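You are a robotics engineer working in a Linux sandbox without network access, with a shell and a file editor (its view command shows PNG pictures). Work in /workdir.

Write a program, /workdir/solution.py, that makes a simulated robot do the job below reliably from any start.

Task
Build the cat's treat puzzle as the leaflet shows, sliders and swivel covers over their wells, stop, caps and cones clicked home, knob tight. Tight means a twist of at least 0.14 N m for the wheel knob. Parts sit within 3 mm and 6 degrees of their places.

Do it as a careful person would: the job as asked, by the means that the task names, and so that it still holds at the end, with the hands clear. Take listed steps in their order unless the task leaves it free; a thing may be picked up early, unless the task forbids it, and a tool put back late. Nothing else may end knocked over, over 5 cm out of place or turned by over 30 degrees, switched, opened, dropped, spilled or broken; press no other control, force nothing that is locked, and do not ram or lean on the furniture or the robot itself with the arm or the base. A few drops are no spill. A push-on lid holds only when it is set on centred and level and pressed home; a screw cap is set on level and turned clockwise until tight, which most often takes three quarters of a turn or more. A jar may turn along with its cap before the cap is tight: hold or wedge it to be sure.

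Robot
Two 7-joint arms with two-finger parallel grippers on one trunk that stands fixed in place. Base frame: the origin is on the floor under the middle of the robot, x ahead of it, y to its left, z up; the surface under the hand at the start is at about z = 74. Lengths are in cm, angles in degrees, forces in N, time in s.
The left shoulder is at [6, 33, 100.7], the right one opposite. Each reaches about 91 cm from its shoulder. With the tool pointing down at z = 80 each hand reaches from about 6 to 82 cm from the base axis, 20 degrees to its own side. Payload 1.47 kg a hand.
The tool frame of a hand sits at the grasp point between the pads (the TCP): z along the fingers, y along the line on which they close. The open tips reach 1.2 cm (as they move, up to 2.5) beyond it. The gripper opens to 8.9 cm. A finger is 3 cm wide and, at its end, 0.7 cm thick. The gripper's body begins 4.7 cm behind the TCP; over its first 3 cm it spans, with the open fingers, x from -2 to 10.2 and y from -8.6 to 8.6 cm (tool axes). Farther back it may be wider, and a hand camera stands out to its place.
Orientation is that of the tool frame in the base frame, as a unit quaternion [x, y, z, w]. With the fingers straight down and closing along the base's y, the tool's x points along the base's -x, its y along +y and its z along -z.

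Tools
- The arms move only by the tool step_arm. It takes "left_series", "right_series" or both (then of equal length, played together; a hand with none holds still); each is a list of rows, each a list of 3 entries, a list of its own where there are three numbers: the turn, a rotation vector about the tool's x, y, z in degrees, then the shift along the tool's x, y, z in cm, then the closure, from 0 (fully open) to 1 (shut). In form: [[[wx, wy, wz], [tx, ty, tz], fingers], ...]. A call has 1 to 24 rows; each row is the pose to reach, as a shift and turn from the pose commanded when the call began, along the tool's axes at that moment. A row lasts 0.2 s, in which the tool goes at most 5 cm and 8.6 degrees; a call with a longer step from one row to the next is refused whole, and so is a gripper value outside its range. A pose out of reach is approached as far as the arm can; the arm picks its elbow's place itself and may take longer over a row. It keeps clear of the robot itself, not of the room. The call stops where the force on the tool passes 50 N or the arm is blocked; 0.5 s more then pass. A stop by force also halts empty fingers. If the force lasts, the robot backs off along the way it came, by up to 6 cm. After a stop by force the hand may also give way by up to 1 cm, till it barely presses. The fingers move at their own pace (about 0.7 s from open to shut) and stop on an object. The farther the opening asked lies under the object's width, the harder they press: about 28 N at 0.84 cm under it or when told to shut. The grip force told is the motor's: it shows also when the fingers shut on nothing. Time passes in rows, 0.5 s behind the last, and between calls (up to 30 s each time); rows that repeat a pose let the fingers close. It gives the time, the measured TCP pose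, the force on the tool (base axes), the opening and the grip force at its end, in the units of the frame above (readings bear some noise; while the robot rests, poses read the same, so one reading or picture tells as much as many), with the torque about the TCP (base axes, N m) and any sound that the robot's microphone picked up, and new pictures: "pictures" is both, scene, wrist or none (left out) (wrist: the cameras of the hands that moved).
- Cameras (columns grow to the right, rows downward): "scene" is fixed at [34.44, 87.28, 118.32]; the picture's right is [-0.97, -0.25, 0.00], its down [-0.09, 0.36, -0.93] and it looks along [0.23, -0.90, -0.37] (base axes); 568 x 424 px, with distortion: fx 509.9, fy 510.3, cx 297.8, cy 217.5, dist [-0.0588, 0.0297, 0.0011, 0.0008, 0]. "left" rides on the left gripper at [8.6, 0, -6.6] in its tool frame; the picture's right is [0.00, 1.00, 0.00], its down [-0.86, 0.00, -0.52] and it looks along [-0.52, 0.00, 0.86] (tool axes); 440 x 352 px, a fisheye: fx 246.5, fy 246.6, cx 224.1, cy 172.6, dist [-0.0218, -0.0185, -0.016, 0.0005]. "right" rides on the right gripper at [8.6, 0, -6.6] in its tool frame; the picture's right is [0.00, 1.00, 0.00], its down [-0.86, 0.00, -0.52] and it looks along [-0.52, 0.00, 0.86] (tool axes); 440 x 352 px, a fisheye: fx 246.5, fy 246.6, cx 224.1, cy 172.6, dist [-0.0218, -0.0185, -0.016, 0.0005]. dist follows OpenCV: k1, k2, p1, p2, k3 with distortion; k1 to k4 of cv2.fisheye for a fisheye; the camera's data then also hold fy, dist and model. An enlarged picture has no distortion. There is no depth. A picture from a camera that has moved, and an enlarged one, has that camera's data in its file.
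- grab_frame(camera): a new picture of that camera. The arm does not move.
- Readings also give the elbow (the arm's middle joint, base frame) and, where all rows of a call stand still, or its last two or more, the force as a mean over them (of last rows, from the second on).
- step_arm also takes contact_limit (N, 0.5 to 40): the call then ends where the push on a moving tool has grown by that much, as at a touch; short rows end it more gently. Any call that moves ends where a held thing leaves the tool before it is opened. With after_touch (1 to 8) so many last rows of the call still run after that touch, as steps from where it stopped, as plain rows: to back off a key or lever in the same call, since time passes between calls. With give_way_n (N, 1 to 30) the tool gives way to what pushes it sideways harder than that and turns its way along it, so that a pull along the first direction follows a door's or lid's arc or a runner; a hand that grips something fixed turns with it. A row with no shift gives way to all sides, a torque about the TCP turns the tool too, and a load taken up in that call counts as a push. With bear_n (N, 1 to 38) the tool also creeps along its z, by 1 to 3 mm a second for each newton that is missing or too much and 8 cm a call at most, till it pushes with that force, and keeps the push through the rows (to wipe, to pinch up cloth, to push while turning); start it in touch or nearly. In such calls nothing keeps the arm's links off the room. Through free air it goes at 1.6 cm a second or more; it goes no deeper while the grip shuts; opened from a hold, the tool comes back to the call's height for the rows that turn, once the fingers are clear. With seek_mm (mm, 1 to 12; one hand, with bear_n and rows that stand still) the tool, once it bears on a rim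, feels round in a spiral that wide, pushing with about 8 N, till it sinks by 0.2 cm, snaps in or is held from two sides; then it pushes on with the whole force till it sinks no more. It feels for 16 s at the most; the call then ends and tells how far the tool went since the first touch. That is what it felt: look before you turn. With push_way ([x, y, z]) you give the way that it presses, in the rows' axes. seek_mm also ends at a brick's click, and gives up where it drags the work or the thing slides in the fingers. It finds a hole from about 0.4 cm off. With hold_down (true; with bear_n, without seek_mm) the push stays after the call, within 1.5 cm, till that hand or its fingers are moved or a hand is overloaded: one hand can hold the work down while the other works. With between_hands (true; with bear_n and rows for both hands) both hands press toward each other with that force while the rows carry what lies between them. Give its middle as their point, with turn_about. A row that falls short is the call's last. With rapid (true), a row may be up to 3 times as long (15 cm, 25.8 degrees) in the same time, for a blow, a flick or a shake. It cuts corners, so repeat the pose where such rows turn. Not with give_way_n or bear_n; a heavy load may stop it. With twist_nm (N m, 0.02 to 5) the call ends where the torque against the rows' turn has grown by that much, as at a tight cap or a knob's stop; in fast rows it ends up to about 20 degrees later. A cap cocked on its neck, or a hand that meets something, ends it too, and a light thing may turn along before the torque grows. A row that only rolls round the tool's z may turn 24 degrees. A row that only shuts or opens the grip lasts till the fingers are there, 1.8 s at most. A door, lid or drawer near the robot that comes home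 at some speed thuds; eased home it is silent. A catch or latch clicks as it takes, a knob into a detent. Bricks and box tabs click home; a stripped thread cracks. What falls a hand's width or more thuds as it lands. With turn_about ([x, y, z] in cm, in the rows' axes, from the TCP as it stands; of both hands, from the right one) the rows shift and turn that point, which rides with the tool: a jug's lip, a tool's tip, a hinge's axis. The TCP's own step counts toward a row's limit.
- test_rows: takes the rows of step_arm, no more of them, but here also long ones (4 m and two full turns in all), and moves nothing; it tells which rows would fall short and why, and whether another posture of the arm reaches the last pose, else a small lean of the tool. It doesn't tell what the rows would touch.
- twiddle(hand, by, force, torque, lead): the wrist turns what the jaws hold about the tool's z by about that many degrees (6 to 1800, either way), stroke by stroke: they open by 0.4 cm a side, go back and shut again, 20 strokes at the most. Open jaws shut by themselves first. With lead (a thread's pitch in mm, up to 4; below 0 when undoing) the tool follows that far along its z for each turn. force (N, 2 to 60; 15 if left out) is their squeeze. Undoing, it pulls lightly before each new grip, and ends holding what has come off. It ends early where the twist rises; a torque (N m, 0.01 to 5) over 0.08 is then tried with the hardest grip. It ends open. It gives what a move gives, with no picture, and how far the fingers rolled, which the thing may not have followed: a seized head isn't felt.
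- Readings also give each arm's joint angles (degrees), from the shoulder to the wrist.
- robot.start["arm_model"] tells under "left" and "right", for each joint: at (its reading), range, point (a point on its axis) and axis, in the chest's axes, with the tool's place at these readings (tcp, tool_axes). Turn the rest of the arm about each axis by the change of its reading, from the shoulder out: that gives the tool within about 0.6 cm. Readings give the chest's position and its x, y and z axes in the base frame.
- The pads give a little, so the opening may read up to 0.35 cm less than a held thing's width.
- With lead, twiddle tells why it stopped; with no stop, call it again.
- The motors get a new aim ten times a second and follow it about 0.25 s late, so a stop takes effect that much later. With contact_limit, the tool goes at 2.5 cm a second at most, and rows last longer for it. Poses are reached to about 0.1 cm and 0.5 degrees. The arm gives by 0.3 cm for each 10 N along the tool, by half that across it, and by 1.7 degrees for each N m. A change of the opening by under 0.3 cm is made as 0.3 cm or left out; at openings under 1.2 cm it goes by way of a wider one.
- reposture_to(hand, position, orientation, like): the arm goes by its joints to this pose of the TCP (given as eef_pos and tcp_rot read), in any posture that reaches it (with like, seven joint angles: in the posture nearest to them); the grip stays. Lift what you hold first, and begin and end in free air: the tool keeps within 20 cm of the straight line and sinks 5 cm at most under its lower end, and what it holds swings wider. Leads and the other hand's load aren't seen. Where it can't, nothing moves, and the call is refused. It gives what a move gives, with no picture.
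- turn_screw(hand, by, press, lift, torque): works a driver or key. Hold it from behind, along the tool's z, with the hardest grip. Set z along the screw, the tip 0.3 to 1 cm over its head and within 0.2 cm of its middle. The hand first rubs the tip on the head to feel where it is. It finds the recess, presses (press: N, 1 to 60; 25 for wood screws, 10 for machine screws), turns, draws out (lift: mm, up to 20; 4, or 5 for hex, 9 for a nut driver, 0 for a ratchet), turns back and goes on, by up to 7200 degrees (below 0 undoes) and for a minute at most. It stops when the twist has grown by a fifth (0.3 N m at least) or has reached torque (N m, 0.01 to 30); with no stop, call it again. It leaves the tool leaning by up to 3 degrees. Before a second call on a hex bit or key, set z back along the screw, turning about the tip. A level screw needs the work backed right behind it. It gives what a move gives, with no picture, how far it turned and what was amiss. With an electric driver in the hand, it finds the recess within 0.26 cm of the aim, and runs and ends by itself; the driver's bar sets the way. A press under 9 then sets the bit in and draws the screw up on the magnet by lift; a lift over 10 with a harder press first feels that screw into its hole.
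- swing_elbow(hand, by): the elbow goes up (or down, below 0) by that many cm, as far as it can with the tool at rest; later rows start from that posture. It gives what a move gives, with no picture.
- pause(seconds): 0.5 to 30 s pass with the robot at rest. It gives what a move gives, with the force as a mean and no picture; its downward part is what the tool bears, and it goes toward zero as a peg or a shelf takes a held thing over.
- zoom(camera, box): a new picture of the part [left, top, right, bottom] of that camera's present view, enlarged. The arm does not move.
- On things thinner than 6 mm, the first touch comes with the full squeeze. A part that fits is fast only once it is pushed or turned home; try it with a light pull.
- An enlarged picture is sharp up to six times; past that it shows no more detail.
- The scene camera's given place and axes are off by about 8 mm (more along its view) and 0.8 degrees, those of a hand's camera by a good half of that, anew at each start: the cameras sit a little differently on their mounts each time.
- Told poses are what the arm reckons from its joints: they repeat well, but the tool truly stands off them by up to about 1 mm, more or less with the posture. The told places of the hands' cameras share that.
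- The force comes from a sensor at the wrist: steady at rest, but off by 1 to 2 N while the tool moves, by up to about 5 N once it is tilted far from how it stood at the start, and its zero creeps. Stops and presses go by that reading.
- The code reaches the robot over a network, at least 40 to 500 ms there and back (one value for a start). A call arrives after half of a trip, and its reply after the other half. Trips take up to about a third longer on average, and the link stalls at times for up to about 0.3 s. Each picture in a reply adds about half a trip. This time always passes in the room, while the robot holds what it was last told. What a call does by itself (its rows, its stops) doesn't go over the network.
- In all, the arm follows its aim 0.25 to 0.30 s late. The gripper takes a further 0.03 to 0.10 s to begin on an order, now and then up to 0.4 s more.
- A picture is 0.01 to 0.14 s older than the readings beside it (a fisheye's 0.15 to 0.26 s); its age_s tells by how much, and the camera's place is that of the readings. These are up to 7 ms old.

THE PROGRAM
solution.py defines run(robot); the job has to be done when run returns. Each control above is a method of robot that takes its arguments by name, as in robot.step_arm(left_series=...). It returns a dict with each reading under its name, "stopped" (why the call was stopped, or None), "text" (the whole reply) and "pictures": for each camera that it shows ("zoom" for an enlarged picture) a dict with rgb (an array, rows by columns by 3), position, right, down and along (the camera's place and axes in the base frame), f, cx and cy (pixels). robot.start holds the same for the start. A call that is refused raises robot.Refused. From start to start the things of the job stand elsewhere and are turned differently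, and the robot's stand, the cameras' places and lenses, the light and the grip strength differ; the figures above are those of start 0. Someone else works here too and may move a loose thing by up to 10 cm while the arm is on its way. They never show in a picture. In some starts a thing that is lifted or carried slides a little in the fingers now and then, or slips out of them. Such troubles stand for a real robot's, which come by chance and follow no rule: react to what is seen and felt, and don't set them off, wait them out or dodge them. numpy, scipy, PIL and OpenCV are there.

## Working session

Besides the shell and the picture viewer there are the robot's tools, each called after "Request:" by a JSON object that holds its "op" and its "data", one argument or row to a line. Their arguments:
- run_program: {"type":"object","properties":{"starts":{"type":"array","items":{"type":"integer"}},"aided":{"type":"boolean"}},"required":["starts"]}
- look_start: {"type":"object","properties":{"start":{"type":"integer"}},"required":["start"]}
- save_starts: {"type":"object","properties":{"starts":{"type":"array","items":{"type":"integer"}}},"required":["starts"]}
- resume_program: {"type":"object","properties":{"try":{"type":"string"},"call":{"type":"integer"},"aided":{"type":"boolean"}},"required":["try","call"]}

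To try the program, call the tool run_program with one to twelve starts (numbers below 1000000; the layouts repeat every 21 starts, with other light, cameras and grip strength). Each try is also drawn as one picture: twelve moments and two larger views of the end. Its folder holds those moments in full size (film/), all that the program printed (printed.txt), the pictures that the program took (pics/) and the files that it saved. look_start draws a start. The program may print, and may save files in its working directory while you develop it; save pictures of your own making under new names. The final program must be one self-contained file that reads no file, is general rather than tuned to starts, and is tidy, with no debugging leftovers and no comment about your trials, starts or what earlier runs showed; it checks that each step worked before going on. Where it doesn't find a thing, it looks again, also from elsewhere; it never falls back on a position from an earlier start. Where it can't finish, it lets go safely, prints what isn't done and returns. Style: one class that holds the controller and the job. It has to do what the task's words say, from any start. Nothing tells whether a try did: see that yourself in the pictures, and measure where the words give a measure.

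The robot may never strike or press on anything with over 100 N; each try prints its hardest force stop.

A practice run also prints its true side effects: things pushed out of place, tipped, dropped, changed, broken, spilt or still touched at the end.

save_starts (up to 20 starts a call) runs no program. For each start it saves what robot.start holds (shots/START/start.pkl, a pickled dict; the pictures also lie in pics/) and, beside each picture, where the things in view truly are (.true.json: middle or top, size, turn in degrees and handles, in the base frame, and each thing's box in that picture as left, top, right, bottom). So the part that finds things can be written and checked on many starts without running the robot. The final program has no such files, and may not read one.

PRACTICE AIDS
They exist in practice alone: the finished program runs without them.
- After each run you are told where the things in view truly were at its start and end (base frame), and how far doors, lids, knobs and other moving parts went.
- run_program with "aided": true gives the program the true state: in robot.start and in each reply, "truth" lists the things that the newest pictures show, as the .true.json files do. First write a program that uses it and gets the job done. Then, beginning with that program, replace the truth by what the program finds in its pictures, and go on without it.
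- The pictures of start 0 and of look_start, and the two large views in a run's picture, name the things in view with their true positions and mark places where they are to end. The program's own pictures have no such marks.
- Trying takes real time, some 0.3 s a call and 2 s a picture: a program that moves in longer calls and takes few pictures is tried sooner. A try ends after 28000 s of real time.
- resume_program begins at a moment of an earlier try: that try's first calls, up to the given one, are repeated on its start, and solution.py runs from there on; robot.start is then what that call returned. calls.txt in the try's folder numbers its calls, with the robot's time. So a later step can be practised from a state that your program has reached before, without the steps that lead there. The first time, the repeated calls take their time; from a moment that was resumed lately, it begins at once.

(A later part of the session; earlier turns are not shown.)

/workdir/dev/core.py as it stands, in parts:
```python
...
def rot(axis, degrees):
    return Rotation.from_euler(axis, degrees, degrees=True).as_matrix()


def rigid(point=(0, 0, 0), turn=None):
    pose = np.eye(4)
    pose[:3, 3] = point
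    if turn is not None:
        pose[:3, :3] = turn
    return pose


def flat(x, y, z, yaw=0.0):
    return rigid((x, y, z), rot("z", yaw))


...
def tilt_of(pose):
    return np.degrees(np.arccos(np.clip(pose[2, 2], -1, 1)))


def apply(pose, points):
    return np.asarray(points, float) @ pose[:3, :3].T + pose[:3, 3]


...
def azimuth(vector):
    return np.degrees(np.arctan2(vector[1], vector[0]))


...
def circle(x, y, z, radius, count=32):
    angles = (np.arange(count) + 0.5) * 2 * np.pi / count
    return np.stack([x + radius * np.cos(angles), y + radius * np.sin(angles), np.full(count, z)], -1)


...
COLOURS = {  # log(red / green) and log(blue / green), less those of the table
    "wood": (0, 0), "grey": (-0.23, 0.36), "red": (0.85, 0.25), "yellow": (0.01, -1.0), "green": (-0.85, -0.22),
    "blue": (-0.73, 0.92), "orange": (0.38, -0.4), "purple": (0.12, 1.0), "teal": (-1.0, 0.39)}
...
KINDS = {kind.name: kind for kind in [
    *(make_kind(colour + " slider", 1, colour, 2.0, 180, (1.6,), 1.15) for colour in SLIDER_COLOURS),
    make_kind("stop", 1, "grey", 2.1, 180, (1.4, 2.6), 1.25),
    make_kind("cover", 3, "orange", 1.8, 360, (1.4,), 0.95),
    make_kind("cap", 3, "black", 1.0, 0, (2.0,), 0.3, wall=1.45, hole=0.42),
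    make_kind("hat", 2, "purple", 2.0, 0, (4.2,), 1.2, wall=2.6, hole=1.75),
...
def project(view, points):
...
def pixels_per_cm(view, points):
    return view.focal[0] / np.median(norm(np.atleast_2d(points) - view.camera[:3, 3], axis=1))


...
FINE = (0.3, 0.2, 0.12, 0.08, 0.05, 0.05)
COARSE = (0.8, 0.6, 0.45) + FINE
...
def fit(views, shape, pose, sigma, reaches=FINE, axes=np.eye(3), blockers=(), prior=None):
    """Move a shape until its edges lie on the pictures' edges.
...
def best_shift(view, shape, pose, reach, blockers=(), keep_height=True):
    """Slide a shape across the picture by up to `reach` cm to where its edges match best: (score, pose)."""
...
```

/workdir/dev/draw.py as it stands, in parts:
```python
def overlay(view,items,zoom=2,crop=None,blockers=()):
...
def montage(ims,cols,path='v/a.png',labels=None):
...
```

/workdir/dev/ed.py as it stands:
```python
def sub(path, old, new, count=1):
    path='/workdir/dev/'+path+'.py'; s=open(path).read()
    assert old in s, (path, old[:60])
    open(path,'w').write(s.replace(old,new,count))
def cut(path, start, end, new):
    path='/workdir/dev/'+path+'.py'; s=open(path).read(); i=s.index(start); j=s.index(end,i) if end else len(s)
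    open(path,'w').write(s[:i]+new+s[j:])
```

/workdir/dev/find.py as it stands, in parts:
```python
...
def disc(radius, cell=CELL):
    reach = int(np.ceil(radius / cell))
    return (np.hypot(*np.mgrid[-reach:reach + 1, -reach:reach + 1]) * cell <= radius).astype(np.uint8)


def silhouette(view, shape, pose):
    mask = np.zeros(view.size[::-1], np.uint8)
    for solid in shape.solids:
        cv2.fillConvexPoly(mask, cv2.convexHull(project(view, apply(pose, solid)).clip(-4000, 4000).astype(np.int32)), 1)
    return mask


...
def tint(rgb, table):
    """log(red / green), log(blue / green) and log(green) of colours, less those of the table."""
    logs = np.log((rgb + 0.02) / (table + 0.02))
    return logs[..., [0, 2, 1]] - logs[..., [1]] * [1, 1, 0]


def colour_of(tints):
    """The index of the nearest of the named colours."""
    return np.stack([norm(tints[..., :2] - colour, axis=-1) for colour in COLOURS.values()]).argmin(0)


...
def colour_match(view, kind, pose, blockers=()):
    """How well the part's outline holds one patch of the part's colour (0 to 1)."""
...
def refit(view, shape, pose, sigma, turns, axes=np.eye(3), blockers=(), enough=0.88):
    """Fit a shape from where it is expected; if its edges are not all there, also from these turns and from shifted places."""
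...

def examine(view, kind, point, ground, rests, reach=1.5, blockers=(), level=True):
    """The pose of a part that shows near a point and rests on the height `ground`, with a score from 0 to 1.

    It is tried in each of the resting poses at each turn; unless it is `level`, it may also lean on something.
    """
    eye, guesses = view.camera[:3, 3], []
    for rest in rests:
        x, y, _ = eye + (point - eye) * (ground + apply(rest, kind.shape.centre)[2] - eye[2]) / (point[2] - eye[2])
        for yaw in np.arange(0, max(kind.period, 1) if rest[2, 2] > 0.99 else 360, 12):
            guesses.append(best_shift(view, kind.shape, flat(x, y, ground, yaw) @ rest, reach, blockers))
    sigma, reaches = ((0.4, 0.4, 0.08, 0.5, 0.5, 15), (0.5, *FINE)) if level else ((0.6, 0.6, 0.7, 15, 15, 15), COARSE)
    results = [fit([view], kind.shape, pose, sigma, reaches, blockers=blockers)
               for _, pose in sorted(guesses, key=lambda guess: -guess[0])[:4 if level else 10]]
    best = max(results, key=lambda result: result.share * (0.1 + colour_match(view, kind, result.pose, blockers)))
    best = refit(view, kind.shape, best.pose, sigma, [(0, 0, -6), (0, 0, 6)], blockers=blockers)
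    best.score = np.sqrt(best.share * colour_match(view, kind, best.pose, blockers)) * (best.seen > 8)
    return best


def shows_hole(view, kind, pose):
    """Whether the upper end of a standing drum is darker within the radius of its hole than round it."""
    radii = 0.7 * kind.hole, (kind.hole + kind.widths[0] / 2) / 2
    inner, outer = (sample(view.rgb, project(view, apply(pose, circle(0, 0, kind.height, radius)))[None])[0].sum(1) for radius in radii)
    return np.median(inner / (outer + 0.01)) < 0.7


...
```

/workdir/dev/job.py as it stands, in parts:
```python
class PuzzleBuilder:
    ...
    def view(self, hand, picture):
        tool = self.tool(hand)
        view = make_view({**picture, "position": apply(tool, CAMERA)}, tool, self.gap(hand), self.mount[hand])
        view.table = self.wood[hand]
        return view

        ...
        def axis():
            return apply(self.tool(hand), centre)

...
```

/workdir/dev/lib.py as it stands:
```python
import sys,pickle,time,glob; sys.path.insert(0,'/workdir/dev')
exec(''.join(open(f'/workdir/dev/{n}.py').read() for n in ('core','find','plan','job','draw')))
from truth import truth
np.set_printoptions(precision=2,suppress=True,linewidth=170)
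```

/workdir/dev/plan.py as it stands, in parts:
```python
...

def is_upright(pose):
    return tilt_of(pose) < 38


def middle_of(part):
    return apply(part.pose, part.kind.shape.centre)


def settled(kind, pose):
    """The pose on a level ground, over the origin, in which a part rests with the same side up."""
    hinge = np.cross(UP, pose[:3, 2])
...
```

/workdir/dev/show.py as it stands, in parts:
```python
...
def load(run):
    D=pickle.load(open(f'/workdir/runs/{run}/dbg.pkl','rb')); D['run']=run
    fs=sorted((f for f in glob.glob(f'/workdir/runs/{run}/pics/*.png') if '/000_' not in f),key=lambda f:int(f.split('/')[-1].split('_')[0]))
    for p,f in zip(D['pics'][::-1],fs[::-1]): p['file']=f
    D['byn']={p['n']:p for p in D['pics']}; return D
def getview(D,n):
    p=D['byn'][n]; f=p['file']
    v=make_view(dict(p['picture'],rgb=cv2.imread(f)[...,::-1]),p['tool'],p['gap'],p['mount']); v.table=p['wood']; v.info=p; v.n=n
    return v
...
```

```bash
cd /workdir; cp dev/find_v3.py dev/find.py; cat > /tmp/e.py <<'EOF'
exec(open('/workdir/dev/ed.py').read())
cut('find',"def examine(","def shows_hole(",'''def examine(view, kind, point, ground, rests, blockers=()):
    """The pose of a part that shows near a point and has one of the resting poses on the height `ground`, with a score from 0 to 1."""
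    eye, guesses = view.camera[:3, 3], []
    for rest in rests:
        x, y, _ = eye + (point - eye) * (ground + apply(rest, kind.shape.centre)[2] - eye[2]) / (point[2] - eye[2])
        for yaw in np.arange(0, max(kind.period, 1) if is_upright(rest) else 360, 12):
            guesses.append(best_shift(view, kind.shape, flat(x, y, ground, yaw) @ rest, 1.5, blockers))
    sigma = (0.4, 0.4, 0.08, 0.5, 0.5, 15)
    results = [fit([view], kind.shape, pose, sigma, (0.5, *FINE), blockers=blockers) for _, pose in sorted(guesses, key=lambda guess: -guess[0])[:4]]
    best = max(results, key=lambda result: result.share * (0.1 + colour_match(view, kind, result.pose, blockers)))
    best = refit(view, kind.shape, best.pose, sigma, [(0, 0, -6), (0, 0, 6)], blockers=blockers)
    return Record(kind=kind, pose=best.pose, score=np.sqrt(best.share * colour_match(view, kind, best.pose, blockers)) * (best.seen > 8))


def colour_patch(view, kind, point, others):
    """The largest patch of a part's colour round a point, and the pixels that the hand and the `others` leave free."""
    free = np.ones(view.size[::-1], np.uint8)
    for shape, pose in [(view.hand, view.tool), *others]:
        free &= 1 - cv2.dilate(silhouette(view, shape, pose), disc(0.12 * pixels_per_cm(view, point), 1))
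    near = free & cv2.circle(0 * free, np.int32(project(view, point)).tolist(), int((kind.shape.radius + 3) * pixels_per_cm(view, point)), 1, -1)
    tints = tint(view.rgb, view.table)
    labels, (_, blue, light) = colour_of(tints), np.median(tints[near > 0], axis=0)
    if kind.colour == "black":
        own = (labels <= 1) & (tints[..., 2] < light - 0.6)
    else:
        own = (labels == list(COLOURS).index(kind.colour)) & ((kind.colour != "grey") | (tints[..., 1] > blue + 0.04))
    _, patches, sizes, _ = cv2.connectedComponentsWithStats(cv2.medianBlur(near & own, 3))
    return np.uint8(patches == 1 + np.r_[sizes[1:, cv2.CC_STAT_AREA], 0].argmax()), free


def examine_tumbled(views, kind, point, others):
    """The pose of a part that lies any way round near a point, from the outline of its colour in the views, with a score from 0 to 1."""
    shape, patches = kind.shape, [colour_patch(view, kind, point, others) for view in views]
    if min(patch.sum() for patch, _ in patches) < 30:
        return Record(kind=kind, pose=rigid(point), score=0.0)
    middles = [np.argwhere(patch).mean(0)[::-1] for patch, _ in patches]
    middle = least_squares(lambda p: np.concatenate([p - point, *(project(view, p) - pixel for view, pixel in zip(views, middles))]), point).x

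    def overlap(pose):
        outlines = [silhouette(view, shape, pose) & free for view, (_, free) in zip(views, patches)]
        return np.mean([cv2.countNonZero(outline & patch) / cv2.countNonZero(outline | patch) for outline, (patch, _) in zip(outlines, patches)])

    turns = [rot("ZXZ", (yaw, tilt, spin)) for tilt, spin in product(range(0, 181, 15), range(0, max(kind.period, 1), 20))
             for yaw in np.linspace(0, 360, 1 + int(22 * np.sin(np.radians(tilt))), endpoint=False)]
    guesses = sorted((rigid(middle - turn @ shape.points.mean(0), turn) for turn in turns), key=overlap)[-24:]
    results = [fit(views, shape, pose, (0.6, 0.6, 0.6, 15, 15, 15), COARSE[1:]) for pose in guesses]
    best = max(results, key=lambda result: result.share * overlap(result.pose))
    pose = best.pose @ flat(0, 0, 0, 0 if kind.period else -spin_of(best.pose))
    return Record(kind=kind, pose=pose, score=np.sqrt(best.share * overlap(pose)))


''')
sub('core',"def apply(pose, points):",'''def is_upright(pose):
    return tilt_of(pose) < 38


def spin_of(pose):
    """The turn about its own axis that a part had before it was tipped about a level x axis."""
    return azimuth(pose[2, [1, 0]])


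def apply(pose, points):''')
cut('plan',"def is_upright(pose):","def middle_of","")
EOF
python3 /tmp/e.py; cat > dev/t9.py <<'EOF'
exec(open('/workdir/dev/show.py').read().split("if __name__")[0])
cases=[('014_start6',(55,66),'red slider',(61,5,77.5)),('014_start6',(374,385),'hat',(58.5,-4,77.5)),('014_start6',(374,385),'red slider',(61,5,77.5)),
('014_start1',(55,64),'red slider',(63.6,24.8,75)),('014_start1',(423,441),'hat',(43.7,-3.7,77.2)),('014_start3',(58,72),'red slider',(69,-10,75)),
('014_start3',(85,),'red slider',(69.3,-10.2,75.4)),('014_start3',(530,553),'knob',(56,-1,77.2)),('014_start7',(109,115),'cover',(69.8,18.8,75)),('014_start7',(251,259),'hat',(73,6,77.2)),
('014_start1',(58,66),'wheel',(82.6,-25,75)),('014_start3',(77,83),'wheel',(42.7,-42,75)),('014_start1',(426,441),'cap',(42.5,18.8,75)),('014_start6',(55,77),'stop',(36,-9.7,75)),('014_start3',(530,553),'hat',(44.7,-18.8,75))]
ims=[];L=[];DD={}
for r,ns,k,p in cases:
    D=DD.setdefault(r,None) or load(r); DD[r]=D
    vs=[getview(D,n) for n in ns]; info=vs[0].info; kind=KINDS[k]; p=np.array(p,float)
    others=[(KINDS[n].shape,pose) for n,pose in info['loose']+[(n,info['board']@q) for n,q in info['fitted']] if KINDS[n].colour==kind.colour and (n!=k or norm(apply(pose,KINDS[n].shape.centre)-p)>1.5)]
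    t=time.time(); res=examine_tumbled(vs,kind,p,others)
    m=apply(res.pose,kind.shape.centre)
    print(r,k,m,'tilt %.0f spin %.0f score %.2f %.1fs'%(tilt_of(res.pose),spin_of(res.pose),res.score,time.time()-t))
    for v in (vs*2)[:2]:
        z=40/pixels_per_cm(v,m); 
        v2=Record(**vars(v)); patch,free=colour_patch(v,kind,p,others); v2.rgb=v.rgb.copy(); v2.rgb[(patch>0)&(cv2.erode(patch,np.ones((3,3),np.uint8))==0)]*=.5
        im=overlay(v2,[(kind.shape,res.pose,(0,255,0))],z,crop=(m,140)); ims.append(im if im.size else np.zeros((9,9,3),np.uint8)); L.append('%s %.2f'%(k,res.score))
montage(ims,6,labels=L)
EOF
python3 dev/t9.py
```

```text
014_start6 red slider [60.52  2.86 76.42] tilt 178 spin 81 score 0.92 1.7s
014_start6 hat [58.27 -0.99 78.01] tilt 16 spin -0 score 0.96 0.7s
014_start6 red slider [61.33  4.13 76.12] tilt 160 spin 33 score 0.85 1.7s
014_start1 red slider [63.57 24.93 75.29] tilt 121 spin 87 score 0.81 1.7s
014_start1 hat [43.85 -3.69 78.65] tilt 116 spin 0 score 0.91 0.7s
014_start3 red slider [ 69.21 -10.29  75.53] tilt 118 spin -4 score 0.78 1.5s
014_start3 red slider [ 69.27 -10.58  74.95] tilt 121 spin 96 score 0.74 0.7s
014_start3 knob [55.13 -1.94 78.79] tilt 62 spin 0 score 0.76 0.6s
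014_start7 cover [71.72 18.53 73.16] tilt 88 spin 7 score 0.38 3.1s
014_start7 hat [71.11  5.58 78.58] tilt 104 spin 0 score 0.87 0.7s
014_start1 wheel [ 85.39 -25.09  68.75] tilt 123 spin -0 score 0.49 0.9s
014_start3 wheel [ 42.78 -42.78  74.1 ] tilt 179 spin -0 score 0.93 1.0s
014_start1 cap [42.63 18.88 75.1 ] tilt 94 spin 0 score 0.77 0.6s
014_start6 stop [35.93 -9.73 75.37] tilt 2 spin 33 score 0.89 1.6s
014_start3 hat [ 44.6  -18.89  76.64] tilt 129 spin 0 score 0.67 0.6s
```

View /workdir/v/a.png

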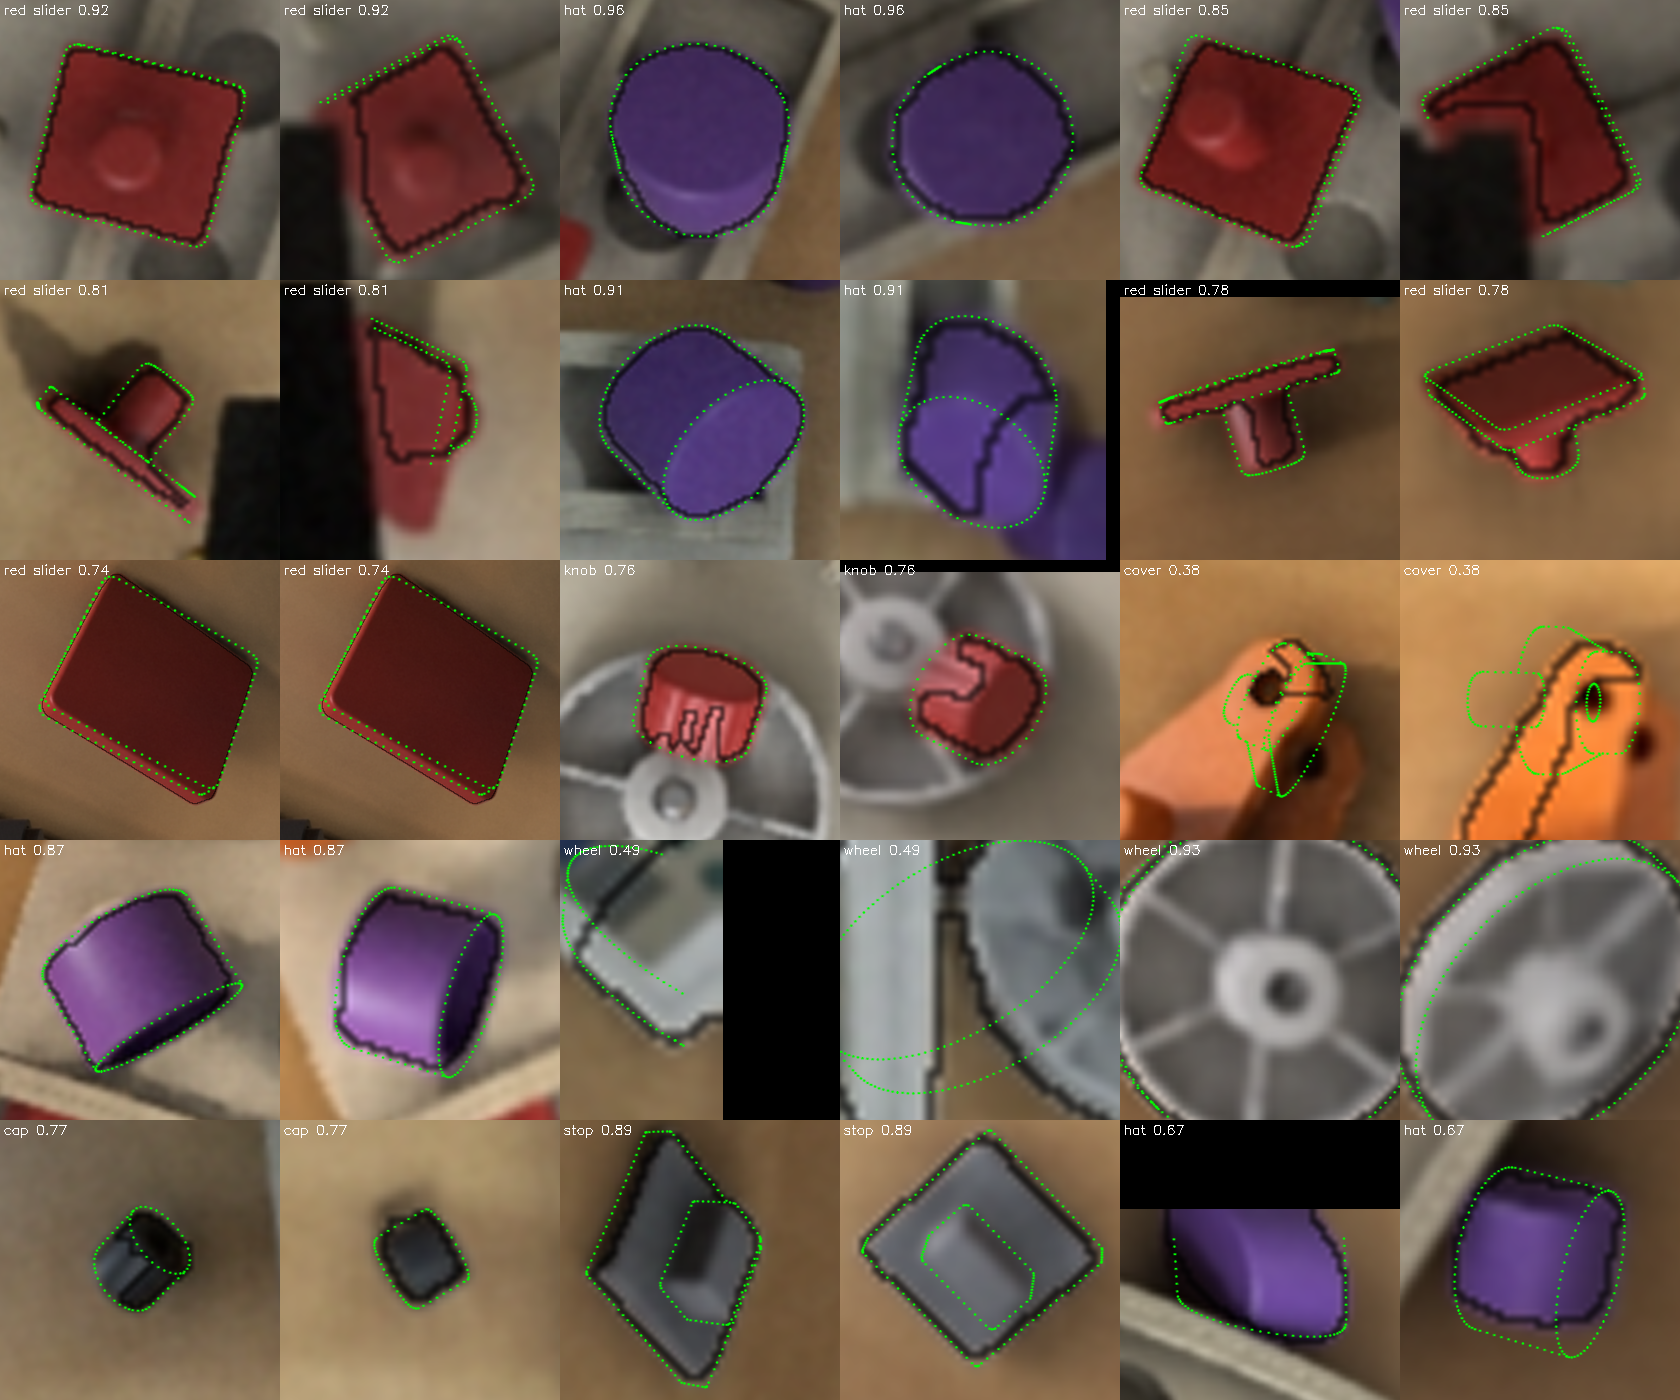

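```bash
cd /workdir; ls; ls dev; wc -l dev/core.py dev/find.py dev/plan.py dev/job.py; cat dev/core.py
```

```text
dev
pics
runs
shots
solution.py
start0
v
b0.pkl
b1.pkl
ba2.py
ba3.py
ba4.py
ba5.py
ba6.py
ba7.py
ba8.py
ba_board.py
base.py
build.sh
col.py
core.py
core_v2.py
core_v3.py
debug.py
debug_ok.py
draw.py
ed.py
eng0.py
find.py
find_v2.py
find_v3.py
fk.py
job.py
job0.py
job_v1.py
job_v2.py
job_v3.py
lib.py
m5.pkl
mont.py
ortho.py
plan.py
plan_v2.py
plan_v3.py
pp.py
run_drop.py
run_full.py
run_knob.py
run_survey.py
run_x.py
show.py
sol_012.py
t1.py
t2.py
t3.py
t4.py
t5.py
t6.py
t7.py
t8.py
t9.py
truth.py
  490 dev/core.py
  255 dev/find.py
  138 dev/plan.py
  903 dev/job.py
 1786 total
"""Builds the cat's treat puzzle with two arms and their hand cameras.

Lengths are in cm, angles in degrees, poses are 4 x 4 matrices in the base frame.
"""
from contextlib import suppress
from functools import lru_cache
from itertools import dropwhile, product, takewhile
from types import SimpleNamespace as Record

import cv2
import numpy as np
from numpy.linalg import inv, norm
from scipy import fft
from scipy.optimize import least_squares
from scipy.spatial import ConvexHull
from scipy.spatial.transform import Rotation

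HANDS = ("left", "right")
SIDE = {"left": 1, "right": -1}
TABLE_Z = 74.0
FULL_GAP = 8.88
UP = np.array([0.0, 0.0, 1.0])
GIVE = np.array([0.018, 0.018, 0.04])  # how far the arm gives for each newton
THREAD_PITCH = 0.15
TIGHT = 0.25  # N m, with a margin over the 0.14 that the knob needs


# ---------------------------------------------------------------- poses

def rot(axis, degrees):
    return Rotation.from_euler(axis, degrees, degrees=True).as_matrix()


def rigid(point=(0, 0, 0), turn=None):
    pose = np.eye(4)
    pose[:3, 3] = point
    if turn is not None:
        pose[:3, :3] = turn
    return pose


def flat(x, y, z, yaw=0.0):
    return rigid((x, y, z), rot("z", yaw))


def raised(pose, height):
    return rigid(UP * height) @ pose


def swung(pose, point, degrees):
    """The pose turned about the upright line through a point."""
    return flat(*point, degrees) @ rigid(-point) @ pose


def tilt_of(pose):
    return np.degrees(np.arccos(np.clip(pose[2, 2], -1, 1)))


def is_upright(pose):
    return tilt_of(pose) < 38


def spin_of(pose):
    """The turn about its own axis that a part had before it was tipped about a level x axis."""
    return azimuth(pose[2, [1, 0]])


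def apply(pose, points):
    return np.asarray(points, float) @ pose[:3, :3].T + pose[:3, 3]


def nudged(pose, step, axes=np.eye(3)):
    """The pose shifted (cm) and turned (radians) about its own origin, along the given axes."""
    turn = Rotation.from_rotvec(axes @ step[3:]).as_matrix()
    return rigid(pose[:3, 3] + axes @ step[:3], turn @ pose[:3, :3])


def difference(pose, origin, axes=np.eye(3)):
    """The step by which `origin` has to be nudged to become `pose`."""
    turn = Rotation.from_matrix(pose[:3, :3] @ origin[:3, :3].T).as_rotvec()
    return np.r_[(pose[:3, 3] - origin[:3, 3]) @ axes, turn @ axes]


def wrap(degrees, period=360.0):
    return (degrees + period / 2) % period - period / 2


def azimuth(vector):
    return np.degrees(np.arctan2(vector[1], vector[0]))


def angle_between(a, b):
    return np.degrees(Rotation.from_matrix(a[:3, :3].T @ b[:3, :3]).magnitude())


def hand_turn(heading, pitch):
    """Tool axes with the camera on the side of `heading` and the fingers pitched toward that side."""
    return rot("z", heading) @ np.diag([1.0, -1.0, -1.0]) @ rot("y", pitch)


def heading_of(tool):
    return azimuth(tool[:3, 1]) + 90


def pitch_of(tool):
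    return np.degrees(np.arcsin(tool[2, 0]))


# ---------------------------------------------------------------- shapes

def circle(x, y, z, radius, count=32):
    angles = (np.arange(count) + 0.5) * 2 * np.pi / count
    return np.stack([x + radius * np.cos(angles), y + radius * np.sin(angles), np.full(count, z)], -1)


def lathe(x, y, profile, count=32):
    return np.vstack([circle(x, y, z, radius, count) for radius, z in profile])


def rounded(radius, foot, top, fillet):
    """Profile of a cylinder with a rounded top edge."""
    arc = np.radians([0, 30, 60, 90])
    return [(radius, foot)] + list(zip(radius - fillet * (1 - np.cos(arc)), top - fillet * (1 - np.sin(arc))))


def box(xs, ys, zs):
    return np.array(list(product(xs, ys, zs)), float)


def rounded_box(half_x, half_y, foot, top, corner, fillet):
    return np.vstack([lathe(sx * (half_x - corner), sy * (half_y - corner), rounded(corner, foot, top, fillet), 16)
                      for sx, sy in product((-1, 1), repeat=2)])


def make_shape(solids, rims=(), step=0.2):
    """A union of convex solids and rims of holes (loop, normal), with sample points along all edges."""
    planes, edges = [], []
    for index, points in enumerate(solids):
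        hull = ConvexHull(points)
        normals = hull.equations[:, :3]
        planes.append(np.unique(np.round(hull.equations, 6), axis=0))
        for face, (corners, neighbours) in enumerate(zip(hull.simplices, hull.neighbors)):
            for j, other in enumerate(neighbours):
                if other > face and normals[face] @ normals[other] < 1 - 1e-7:
                    edges.append((points[corners[j - 1]], points[corners[j - 2]], normals[face], normals[other], index))
    for loop, normal in rims:
        edges += [(a, b, normal, normal, -1) for a, b in zip(loop, np.roll(loop, 1, 0))]
    start, end, left, right, owner = (np.array(column) for column in zip(*edges))
    length = norm(end - start, axis=1)
    count = np.maximum(1, np.round(length / step)).astype(int)
    edge = np.repeat(np.arange(len(edges)), count)
    along = np.concatenate([(np.arange(n) + 0.5) / n for n in count])[:, None]
    corners = np.vstack(solids)
    centre = (corners.min(0) + corners.max(0)) / 2
    return Record(
        solids=solids, planes=planes, corners=corners, centre=centre, radius=norm(corners - centre, axis=1).max(),
        balls=[(s.mean(0), norm(s - s.mean(0), axis=1).max()) for s in solids],
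        points=start[edge] + (end - start)[edge] * along, tangents=((end - start) / length[:, None])[edge],
        left=left[edge], right=right[edge], owner=owner[edge], weight=(length / count / step)[edge].clip(0, 1),
        sharp=((left * right).sum(1) < 0.75)[edge] | (owner[edge] < 0))


def hidden(shape, eye, points, owner=None, grow=-0.02):
    """Which of the points the shape hides from the eye (all in the shape's frame)."""
    result = np.zeros(len(points), bool)
    rays = points - eye
    rays = rays / norm(rays, axis=1, keepdims=True)
    for index, (planes, (middle, radius)) in enumerate(zip(shape.planes, shape.balls)):
        offset = middle - eye
        near = offset @ offset - (rays @ offset) ** 2 < (radius + 2 * abs(grow)) ** 2
        near &= ~result if owner is None else ~result & (owner != index)
        if not near.any():
            continue
        at_eye = planes[:, :3] @ eye + planes[:, 3] - grow
        at_point = points[near] @ planes[:, :3].T + planes[:, 3] - grow
        crossing = at_eye / np.where(at_eye == at_point, 1e-9, at_eye - at_point)
        enters = np.where((at_eye > 0) & (at_point <= 0), crossing, 0).max(1)
        leaves = np.where((at_eye <= 0) & (at_point > 0), crossing, 1).min(1)
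        result[near] = (enters < leaves) & ~((at_eye > 0) & (at_point > 0)).any(1)
    return result


# ---------------------------------------------------------------- the kit, as the leaflet shows it

BOARD_HEIGHT = 2.2
BOARD_HALF = (15.0, 10.5)
TRACK_Y = -7.53
TRACK_HEIGHT = 0.94
BAY_X = 8.76
SLIDER_WELLS = [(-11.8 + 5.2 * i, TRACK_Y) for i in range(4)]
COVER_WELLS = [(-12.2 + 4.8 * i, 4.4) for i in range(3)]
PINS = [(x, 8.4) for x, _ in COVER_WELLS]
RINGS = [(-11.8, -1.32), (-5.6, -1.32)]
PEGS = [(0.6 + 4.2 * i, -1.82) for i in range(4)]
POST = (7.8, 5.36)


def board_shape():
    solids = [box((-15, 15), (-10.5, 10.5), (-1.95, 0))]
    solids += [lathe(x, y, [(1.71, 0), (1.71, 0.49), (1.56, 0.64)]) for x, y in RINGS]
    solids += [lathe(x, y, [(0.4, 0), (0.4, 1.9), (0.3, 2.0)], 16) for x, y in PINS]
    solids += [lathe(x, y, [(0.455, 0), (0.455, 0.9), (0.355, 1.0)], 16) for x, y in PEGS]
    solids += [lathe(*POST, [(0.48, 0), (0.48, 2.7)], 16), lathe(*POST, [(0.375, 2.7), (0.375, 3.76)], 16)]
    for side in (-1, 1):
        lip, inner, outer = (TRACK_Y + side * half for half in (1.77, 2.27, 2.78))
        solids += [box((-14.6, 11.6), (inner, outer), (0, TRACK_HEIGHT)),
                   box((-14.13, 6.4), (lip, inner), (0.7, TRACK_HEIGHT))]
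    solids += [box(xs, (TRACK_Y - 2.27, TRACK_Y + 2.27), (0, TRACK_HEIGHT)) for xs in ((-14.6, -14.13), (11.12, 11.6))]
    rims = [(circle(x, y, 0, 1.295), UP) for x, y in SLIDER_WELLS + COVER_WELLS]
    rims += [(circle(x, y, 0.64, 1.295), UP) for x, y in RINGS]
    return make_shape(solids, rims, step=0.3)


BOARD = board_shape()
SHAPES = {
    "slider": make_shape([rounded_box(2.0, 2.2, 0, 0.57, 0.3, 0.07), lathe(0, 0, rounded(0.8, 0.57, 2.58, 0.23))]),
    "stop": make_shape([rounded_box(2.15, 2.2, 0, 0.98, 0.1, 0.07), rounded_box(1.3, 0.7, 0.98, 2.58, 0.16, 0.14)]),
    "cover": make_shape(
        [np.vstack([lathe(0, 0.2, rounded(1.9, 0, 0.67, 0.05)), lathe(0, 4.2, rounded(0.97, 0, 0.67, 0.05))]),
         lathe(0, 4.2, rounded(1.2, 0, 0.7, 0.05)), lathe(0, 0, rounded(0.7, 0.67, 2.39, 0.24))],
        [(circle(0, 4.2, 0.7, 0.445), UP)]),
    "cap": make_shape([lathe(0, 0, rounded(1.0, 0, 1.6, 0.17))]),
    "hat": make_shape([lathe(0, 0, rounded(2.1, 0, 2.8, 0.17))]),
    "cone": make_shape([lathe(0, 0, [(1.1, 0), (1.1, 1.8), (0.555, 3.77), (0.47, 3.92), (0.34, 3.98)])]),
    "wheel": make_shape([lathe(0, 0, [(4.1, 0), (4.1, 1.2)], 48), lathe(0, 0, [(1.3, 1.2), (1.3, 2.55)])],
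                        [(circle(0, 0, 1.2, 3.8, 48), UP), (circle(0, 0, 2.55, 0.555), UP)]),
    "knob": make_shape([lathe(0, 0, rounded(1.5, 0, 1.8, 0.18))]),
}

COLOURS = {  # log(red / green) and log(blue / green), less those of the table
    "wood": (0, 0), "grey": (-0.23, 0.36), "red": (0.85, 0.25), "yellow": (0.01, -1.0), "green": (-0.85, -0.22),
    "blue": (-0.73, 0.92), "orange": (0.38, -0.4), "purple": (0.12, 1.0), "teal": (-1.0, 0.39)}


def grounded(shape, turn):
    """The shape's pose when it is turned so, touches the ground and has its middle over the origin."""
    middle = turn @ shape.centre
    return rigid((-middle[0], -middle[1], -(shape.corners @ turn[2]).min()), turn)


def resting(shape, tilt, spin=0):
    """The shape's pose on the ground when it is spun about its axis and then tipped about x."""
    return grounded(shape, rot("x", tilt) @ rot("z", spin))


def make_kind(name, count, colour, patch, period, widths, floor, lies=False, wall=0.0, hole=0.0):
    """A kind of part.

    `patch` is the radius of its colour seen from above and `period` the turn that maps it onto itself (0: round).
    It is `widths` wide between the fingers (one: at any heading; two: across its y and its x), down to the height `floor`.
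    A drum, which can lie on its side, is straight up to the height `wall`; `lies` tells that it may do so from the outset.
    Where a drum's ends look alike, the lower one has a hole of the radius `hole`.
    """
    form = name.split()[-1]
    shape = SHAPES[form]
    upright, lying = resting(shape, 0), resting(shape, 90)
    leaning = [resting(shape, 20, spin) for spin in range(0, max(period, 1), 45)]
    return Record(name=name, form=form, shape=shape, count=count, colour=colour, patch=patch, period=period,
                  widths=widths, floor=floor, wall=wall, hole=hole, height=shape.corners[:, 2].max(),
                  pivot=(0, 4.2 if form == "cover" else 0, 0), bears=11 if period == 0 else 5,
                  usual=[upright] + lies * [lying], rests=[upright] + bool(wall) * [lying], leans=leaning)


SLIDER_COLOURS = ("red", "yellow", "green", "blue")
KINDS = {kind.name: kind for kind in [
    *(make_kind(colour + " slider", 1, colour, 2.0, 180, (1.6,), 1.15) for colour in SLIDER_COLOURS),
    make_kind("stop", 1, "grey", 2.1, 180, (1.4, 2.6), 1.25),
    make_kind("cover", 3, "orange", 1.8, 360, (1.4,), 0.95),
    make_kind("cap", 3, "black", 1.0, 0, (2.0,), 0.3, wall=1.45, hole=0.42),
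    make_kind("hat", 2, "purple", 2.0, 0, (4.2,), 1.2, wall=2.6, hole=1.75),
    make_kind("cone", 4, "teal", 1.3, 0, (2.2,), 0.4, wall=1.85, lies=True),
    make_kind("wheel", 1, "grey", 3.8, 0, (2.6,), 1.45),
    make_kind("knob", 1, "red", 1.4, 0, (3.0,), 0.3, wall=1.6, hole=0.4)]}


def make_step(name, place, seat, entry, rests_at=0.0):
    """A part goes to `place` on the board, where its foot ends at the height `seat`.

    It first meets the board at the height `entry`, and stays `rests_at` over its seat until it is pressed or screwed home.
    """
    return Record(kind=KINDS[name], pose=flat(*place, seat), entry=entry, rests_at=rests_at)


STEPS = [
    *(make_step(colour + " slider", well, 0, TRACK_HEIGHT) for colour, well in zip(SLIDER_COLOURS, SLIDER_WELLS)),
    make_step("stop", (BAY_X, TRACK_Y), 0, TRACK_HEIGHT, 0.2),
    *(make_step("cover", (x, y - 4.2), 0, 2.0) for x, y in PINS),
    *(make_step("cap", pin, 0.78, 2.0, 0.25) for pin in PINS),
    *(make_step("hat", ring, 0, 0.64) for ring in RINGS),
    *(make_step("cone", peg, 0, 1.0, 0.25) for peg in PEGS),
    make_step("wheel", POST, 0, 3.76),
    make_step("knob", POST, 2.7, 3.76, 0.92)]


def is_in_place(step, pose):
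    """Whether a pose on the board is well within what is allowed; parts that slide or swivel can be set more closely."""
    allowed = 0.2 if step.kind.form in ("slider", "cover") else 0.3
    turn = wrap(azimuth(pose[:3, 0]), step.kind.period) if step.kind.period else 0
    return norm((pose - step.pose)[:2, 3]) < allowed and abs(turn) < 3.5


# ---------------------------------------------------------------- the hand

CAMERA = np.array([8.6, 0.0, -6.6])


def tip_depth(gap):
    """How far the finger tips reach beyond the TCP; they swing on links."""
    return np.sqrt(5.5 ** 2 - (gap / 2 - 0.9) ** 2) - 3.0


@lru_cache(maxsize=None)
def hand_shape(gap):
    """Fingers, links and palm as the hand's camera sees them; the first six solids are the finger ends."""
    tip, half = tip_depth(gap), max(gap / 2, 0.005)
    ends, rest = [], [box((-3.8, 3.8), (-5.5, 5.5), (-9, -5.6))]
    for side in (-1, 1):
        pad, blade, rib = (side * (half + depth) for depth in (0.22, 0.73, 1.37))
        ends += [box((-1.46, 1.46), (side * half, pad), (tip - 3.4, tip - 0.06)),
                 box((-1.5, 1.5), (pad, blade), (tip - 3.4, tip)),
                 box((-0.9, 0.9), (blade, rib), (tip - 3.4, tip - 1.17))]
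        rest.append(np.vstack([box((-1.5, 1.5), (side * half, side * (half + 1.9)), (tip - 3.2,)),
                               box((-1.7, 1.7), (side * half, side * (half + 3.6)), (tip - 5.6,)),
                               box((-1.9, 1.9), (side * 1.0, side * 5.5), (-7.0,))]))
    return make_shape(ends + rest, step=0.15)


# ---------------------------------------------------------------- pictures

def make_view(picture, tool, gap, mount):
    """A picture with its camera's pose; `mount` corrects the told pose, in the tool's frame."""
    axes = np.stack([picture["right"], picture["down"], picture["along"]], 1)
    rgb = cv2.GaussianBlur(picture["rgb"].astype(np.float32) / 255, (0, 0), 0.7)
    view = Record(
        rgb=rgb, lab=cv2.cvtColor(rgb, cv2.COLOR_RGB2Lab), size=np.array(rgb.shape[1::-1]),
        focal=np.array([picture["f"], picture.get("fy", picture["f"])]), middle=np.array([picture["cx"], picture["cy"]]),
        fisheye=picture.get("dist"), told=rigid(picture["position"], Rotation.from_matrix(axes).as_matrix()),
        tool=tool, hand=hand_shape(round(gap, 1)))
    view.grain = max(0.25, float(np.median(norm(np.diff(view.lab, axis=1), axis=2))))
    return remounted(view, mount)


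def remounted(view, mount):
    return Record(**{**vars(view), "camera": view.tool @ mount @ inv(view.tool) @ view.told})


def project(view, points):
    local = apply(inv(view.camera), points)
    if view.fisheye is None:
        return view.middle + view.focal * local[..., :2] / np.maximum(local[..., 2:], 1e-3)
    across = np.maximum(norm(local[..., :2], axis=-1), 1e-9)
    angle = np.minimum(np.arctan2(across, local[..., 2]), 1.3)
    bent = angle * (1 + sum(k * angle ** (2 * i + 2) for i, k in enumerate(view.fisheye[:4])))
    return view.middle + view.focal * local[..., :2] * (bent / across)[..., None]


def in_picture(view, pixels, border=4):
    inside = ((pixels > border) & (pixels < view.size - 1 - border)).all(-1)
    if view.fisheye is not None:
        angles = (pixels - view.middle) / view.focal
        inside &= (norm(angles, axis=-1) < 0.92) & (angles[..., 1] < 0.52)
    return inside


def sample(image, pixels):
    pixels = pixels.astype(np.float32)
    return cv2.remap(image, pixels[..., 0], pixels[..., 1], cv2.INTER_LINEAR, borderMode=cv2.BORDER_REPLICATE)


def blocked(view, points, blockers=(), grow=0.06):
    """Which points are out of the picture or behind the hand or another (shape, pose)."""
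    result = ~in_picture(view, project(view, points))
    for shape, pose in [(view.hand, view.tool), *blockers]:
        back, open_ = inv(pose), np.flatnonzero(~result)
        result[open_] = hidden(shape, apply(back, view.camera[:3, 3]), apply(back, points[open_]), grow=grow)
    return result


def visible_edges(view, shape, pose, blockers=()):
    """Indices of the shape's edge samples that the view shows as an outline or a crease."""
    eye = apply(inv(pose), view.camera[:3, 3])
    left, right = (((eye - shape.points) * normals).sum(1) > 0 for normals in (shape.left, shape.right))
    index = np.flatnonzero((left ^ right) | (left & right & shape.sharp))
    index = index[in_picture(view, project(view, apply(pose, shape.points[index])))]
    index = index[~hidden(shape, eye, shape.points[index], shape.owner[index])]
    if shape is view.hand:
        return index[(shape.owner[index] < 6) & (shape.points[index, 2] > shape.corners[:, 2].max() - 2.2)]
    return index[~blocked(view, apply(pose, shape.points[index]), blockers, grow=0.02)]


def edge_pixels(view, shape, pose, index):
    """The samples' places in space and in the picture, and the edges' normals there."""
    points = apply(pose, shape.points[index])
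    pixels = project(view, points)
    along = project(view, points + 0.01 * shape.tangents[index] @ pose[:3, :3].T) - pixels
    along /= norm(along, axis=1, keepdims=True) + 1e-12
    return points, pixels, along[:, ::-1] * [1, -1]


def pixels_per_cm(view, points):
    return view.focal[0] / np.median(norm(np.atleast_2d(points) - view.camera[:3, 3], axis=1))


LAB_WEIGHTS = np.float32([0.8, 1, 1])
FINE = (0.3, 0.2, 0.12, 0.08, 0.05, 0.05)
COARSE = (0.8, 0.6, 0.45) + FINE


def edge_profiles(view, pixels, normals, reach, pitch):
    """Edge strength along each normal, in units of the picture's grain."""
    count = int(np.ceil(reach / pitch)) + 2
    offsets = np.arange(-count, count + 1) * pitch
    lines = pixels[:, None] + offsets[:, None] * normals[:, None]
    sideways = (normals[:, ::-1] * [1, -1])[:, None]
    colours = sum(sample(view.lab, lines + shift * sideways) for shift in (-1.5, 0, 1.5)) / 3
    return offsets[1:-1], norm((colours[:, 2:] - colours[:, :-2]) * LAB_WEIGHTS, axis=2) / (2 * pitch * view.grain)


def nearest_edges(view, pixels, normals, reach):
    """Offset and strength of the most likely edge along each normal."""
    pitch = 0.5 if reach < 8 else 1.0
    offsets, strength = edge_profiles(view, pixels, normals, reach, pitch)
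    middle = strength[:, 1:-1]
    peaks = (middle >= strength[:, :-2]) & (middle > strength[:, 2:])
    best = np.where(peaks, np.sqrt(middle) * np.exp(-(offsets[1:-1] / reach) ** 2), 0).argmax(1)
    rows = np.arange(len(best))
    before, peak, after = (strength[rows, best + k] for k in range(3))
    fine = (0.5 * (before - after) / np.minimum(before - 2 * peak + after, -1e-6)).clip(-1, 1)
    return offsets[best + 1] + pitch * fine, np.where(peaks[rows, best], peak, 0)


def edge_equations(view, shape, pose, reach, axes=np.eye(3), blockers=()):
    """Normal equations for the step that brings the shape's edges onto the view's, and how many of them were found."""
    index = visible_edges(view, shape, pose, blockers)
    if len(index) < 5:
        return np.zeros((6, 6)), np.zeros(6), 0.0, 0.0
    points, pixels, normals = edge_pixels(view, shape, pose, index)
    scale = pixels_per_cm(view, points)
    span = max(2.0, reach * scale)
    offsets, strength = nearest_edges(view, pixels, normals, span)
    slope = np.stack([((project(view, points + 1e-3 * axis) - pixels) * normals).sum(1) / 1e-3 for axis in axes.T], 1)
    jacobian = np.hstack([slope, np.cross((points - pose[:3, 3]) @ axes, slope)])
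    spread = max(0.6, span / 3)
    weight = shape.weight[index] * ((strength - 1.5) / 4).clip(0, 1) / (1 + (offsets / spread) ** 2) ** 2 / (2 * spread) ** 2
    found = shape.weight[index] @ ((strength > 2.5) & (np.abs(offsets) < max(0.9, 0.035 * scale)))
    return jacobian.T @ (jacobian * weight[:, None]), jacobian.T @ (weight * offsets), found, shape.weight[index].sum()


def fit(views, shape, pose, sigma, reaches=FINE, axes=np.eye(3), blockers=(), prior=None):
    """Move a shape until its edges lie on the pictures' edges.

    `sigma` tells how far it may shift (cm) and turn (degrees) along `axes` from `prior`.
    Gives the pose, the share of the edges that were found, how many samples were in view, and how firmly they hold it.
    """
    prior = pose if prior is None else prior
    stiffness = 1 / np.maximum(np.r_[sigma[:3], np.radians(sigma[3:])], 1e-6) ** 2
    for reach in reaches:
        matrix, vector, found, seen = map(sum, zip(*[edge_equations(v, shape, pose, reach, axes, blockers) for v in views]))
        step = np.linalg.solve(matrix + np.diag(stiffness), vector - stiffness * difference(pose, prior, axes))
        pose = nudged(pose, step, axes)
    return Record(pose=pose, share=found / max(seen, 1e-6), seen=seen, firmness=matrix)


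def edge_field(lab, grain):
    """Each pixel's edge direction as a complex number (at twice the angle), of length 0 to 1 by its strength."""
    dx, dy = (cv2.Sobel(lab, -1, *order) * (LAB_WEIGHTS / 8) for order in ((1, 0), (0, 1)))
    field = (dx * dx - dy * dy).sum(2) + 2j * (dx * dy).sum(2)
    power = np.abs(field) + 1e-9
    return field / power * np.sqrt(power) / (np.sqrt(power) + 6 * grain)


def best_shift(view, shape, pose, reach, blockers=(), keep_height=True):
    """Slide a shape across the picture by up to `reach` cm to where its edges match best: (score, pose)."""
    index = visible_edges(view, shape, pose, blockers)
    if len(index) < 5:
        return 0.0, pose
    points, pixels, normals = edge_pixels(view, shape, pose, index)
    if not hasattr(view, "field"):
        view.field = edge_field(view.lab, view.grain).astype(np.complex64)
    span = int(np.ceil(reach * pixels_per_cm(view, points)))
    field = np.pad(view.field, span)
    wanted = (normals[:, 0] - 1j * normals[:, 1]) ** 2 * shape.weight[index]
    scores = sum(field[v:v + 2 * span + 1, u:u + 2 * span + 1] * np.complex64(w)
                 for (u, v), w in zip(np.round(pixels).astype(int), wanted)).real
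    row, column = np.unravel_index(scores.argmax(), scores.shape)
    middle = points.mean(0)
    ways = np.eye(3)[:2] if keep_height else view.camera[:3, :2].T
    slope = (project(view, middle + 0.01 * ways) - project(view, middle)).T / 0.01
    shift = np.linalg.solve(slope, [column - span, row - span]) @ ways
    return scores[row, column] / shape.weight[index].sum(), rigid(shift) @ pose
```

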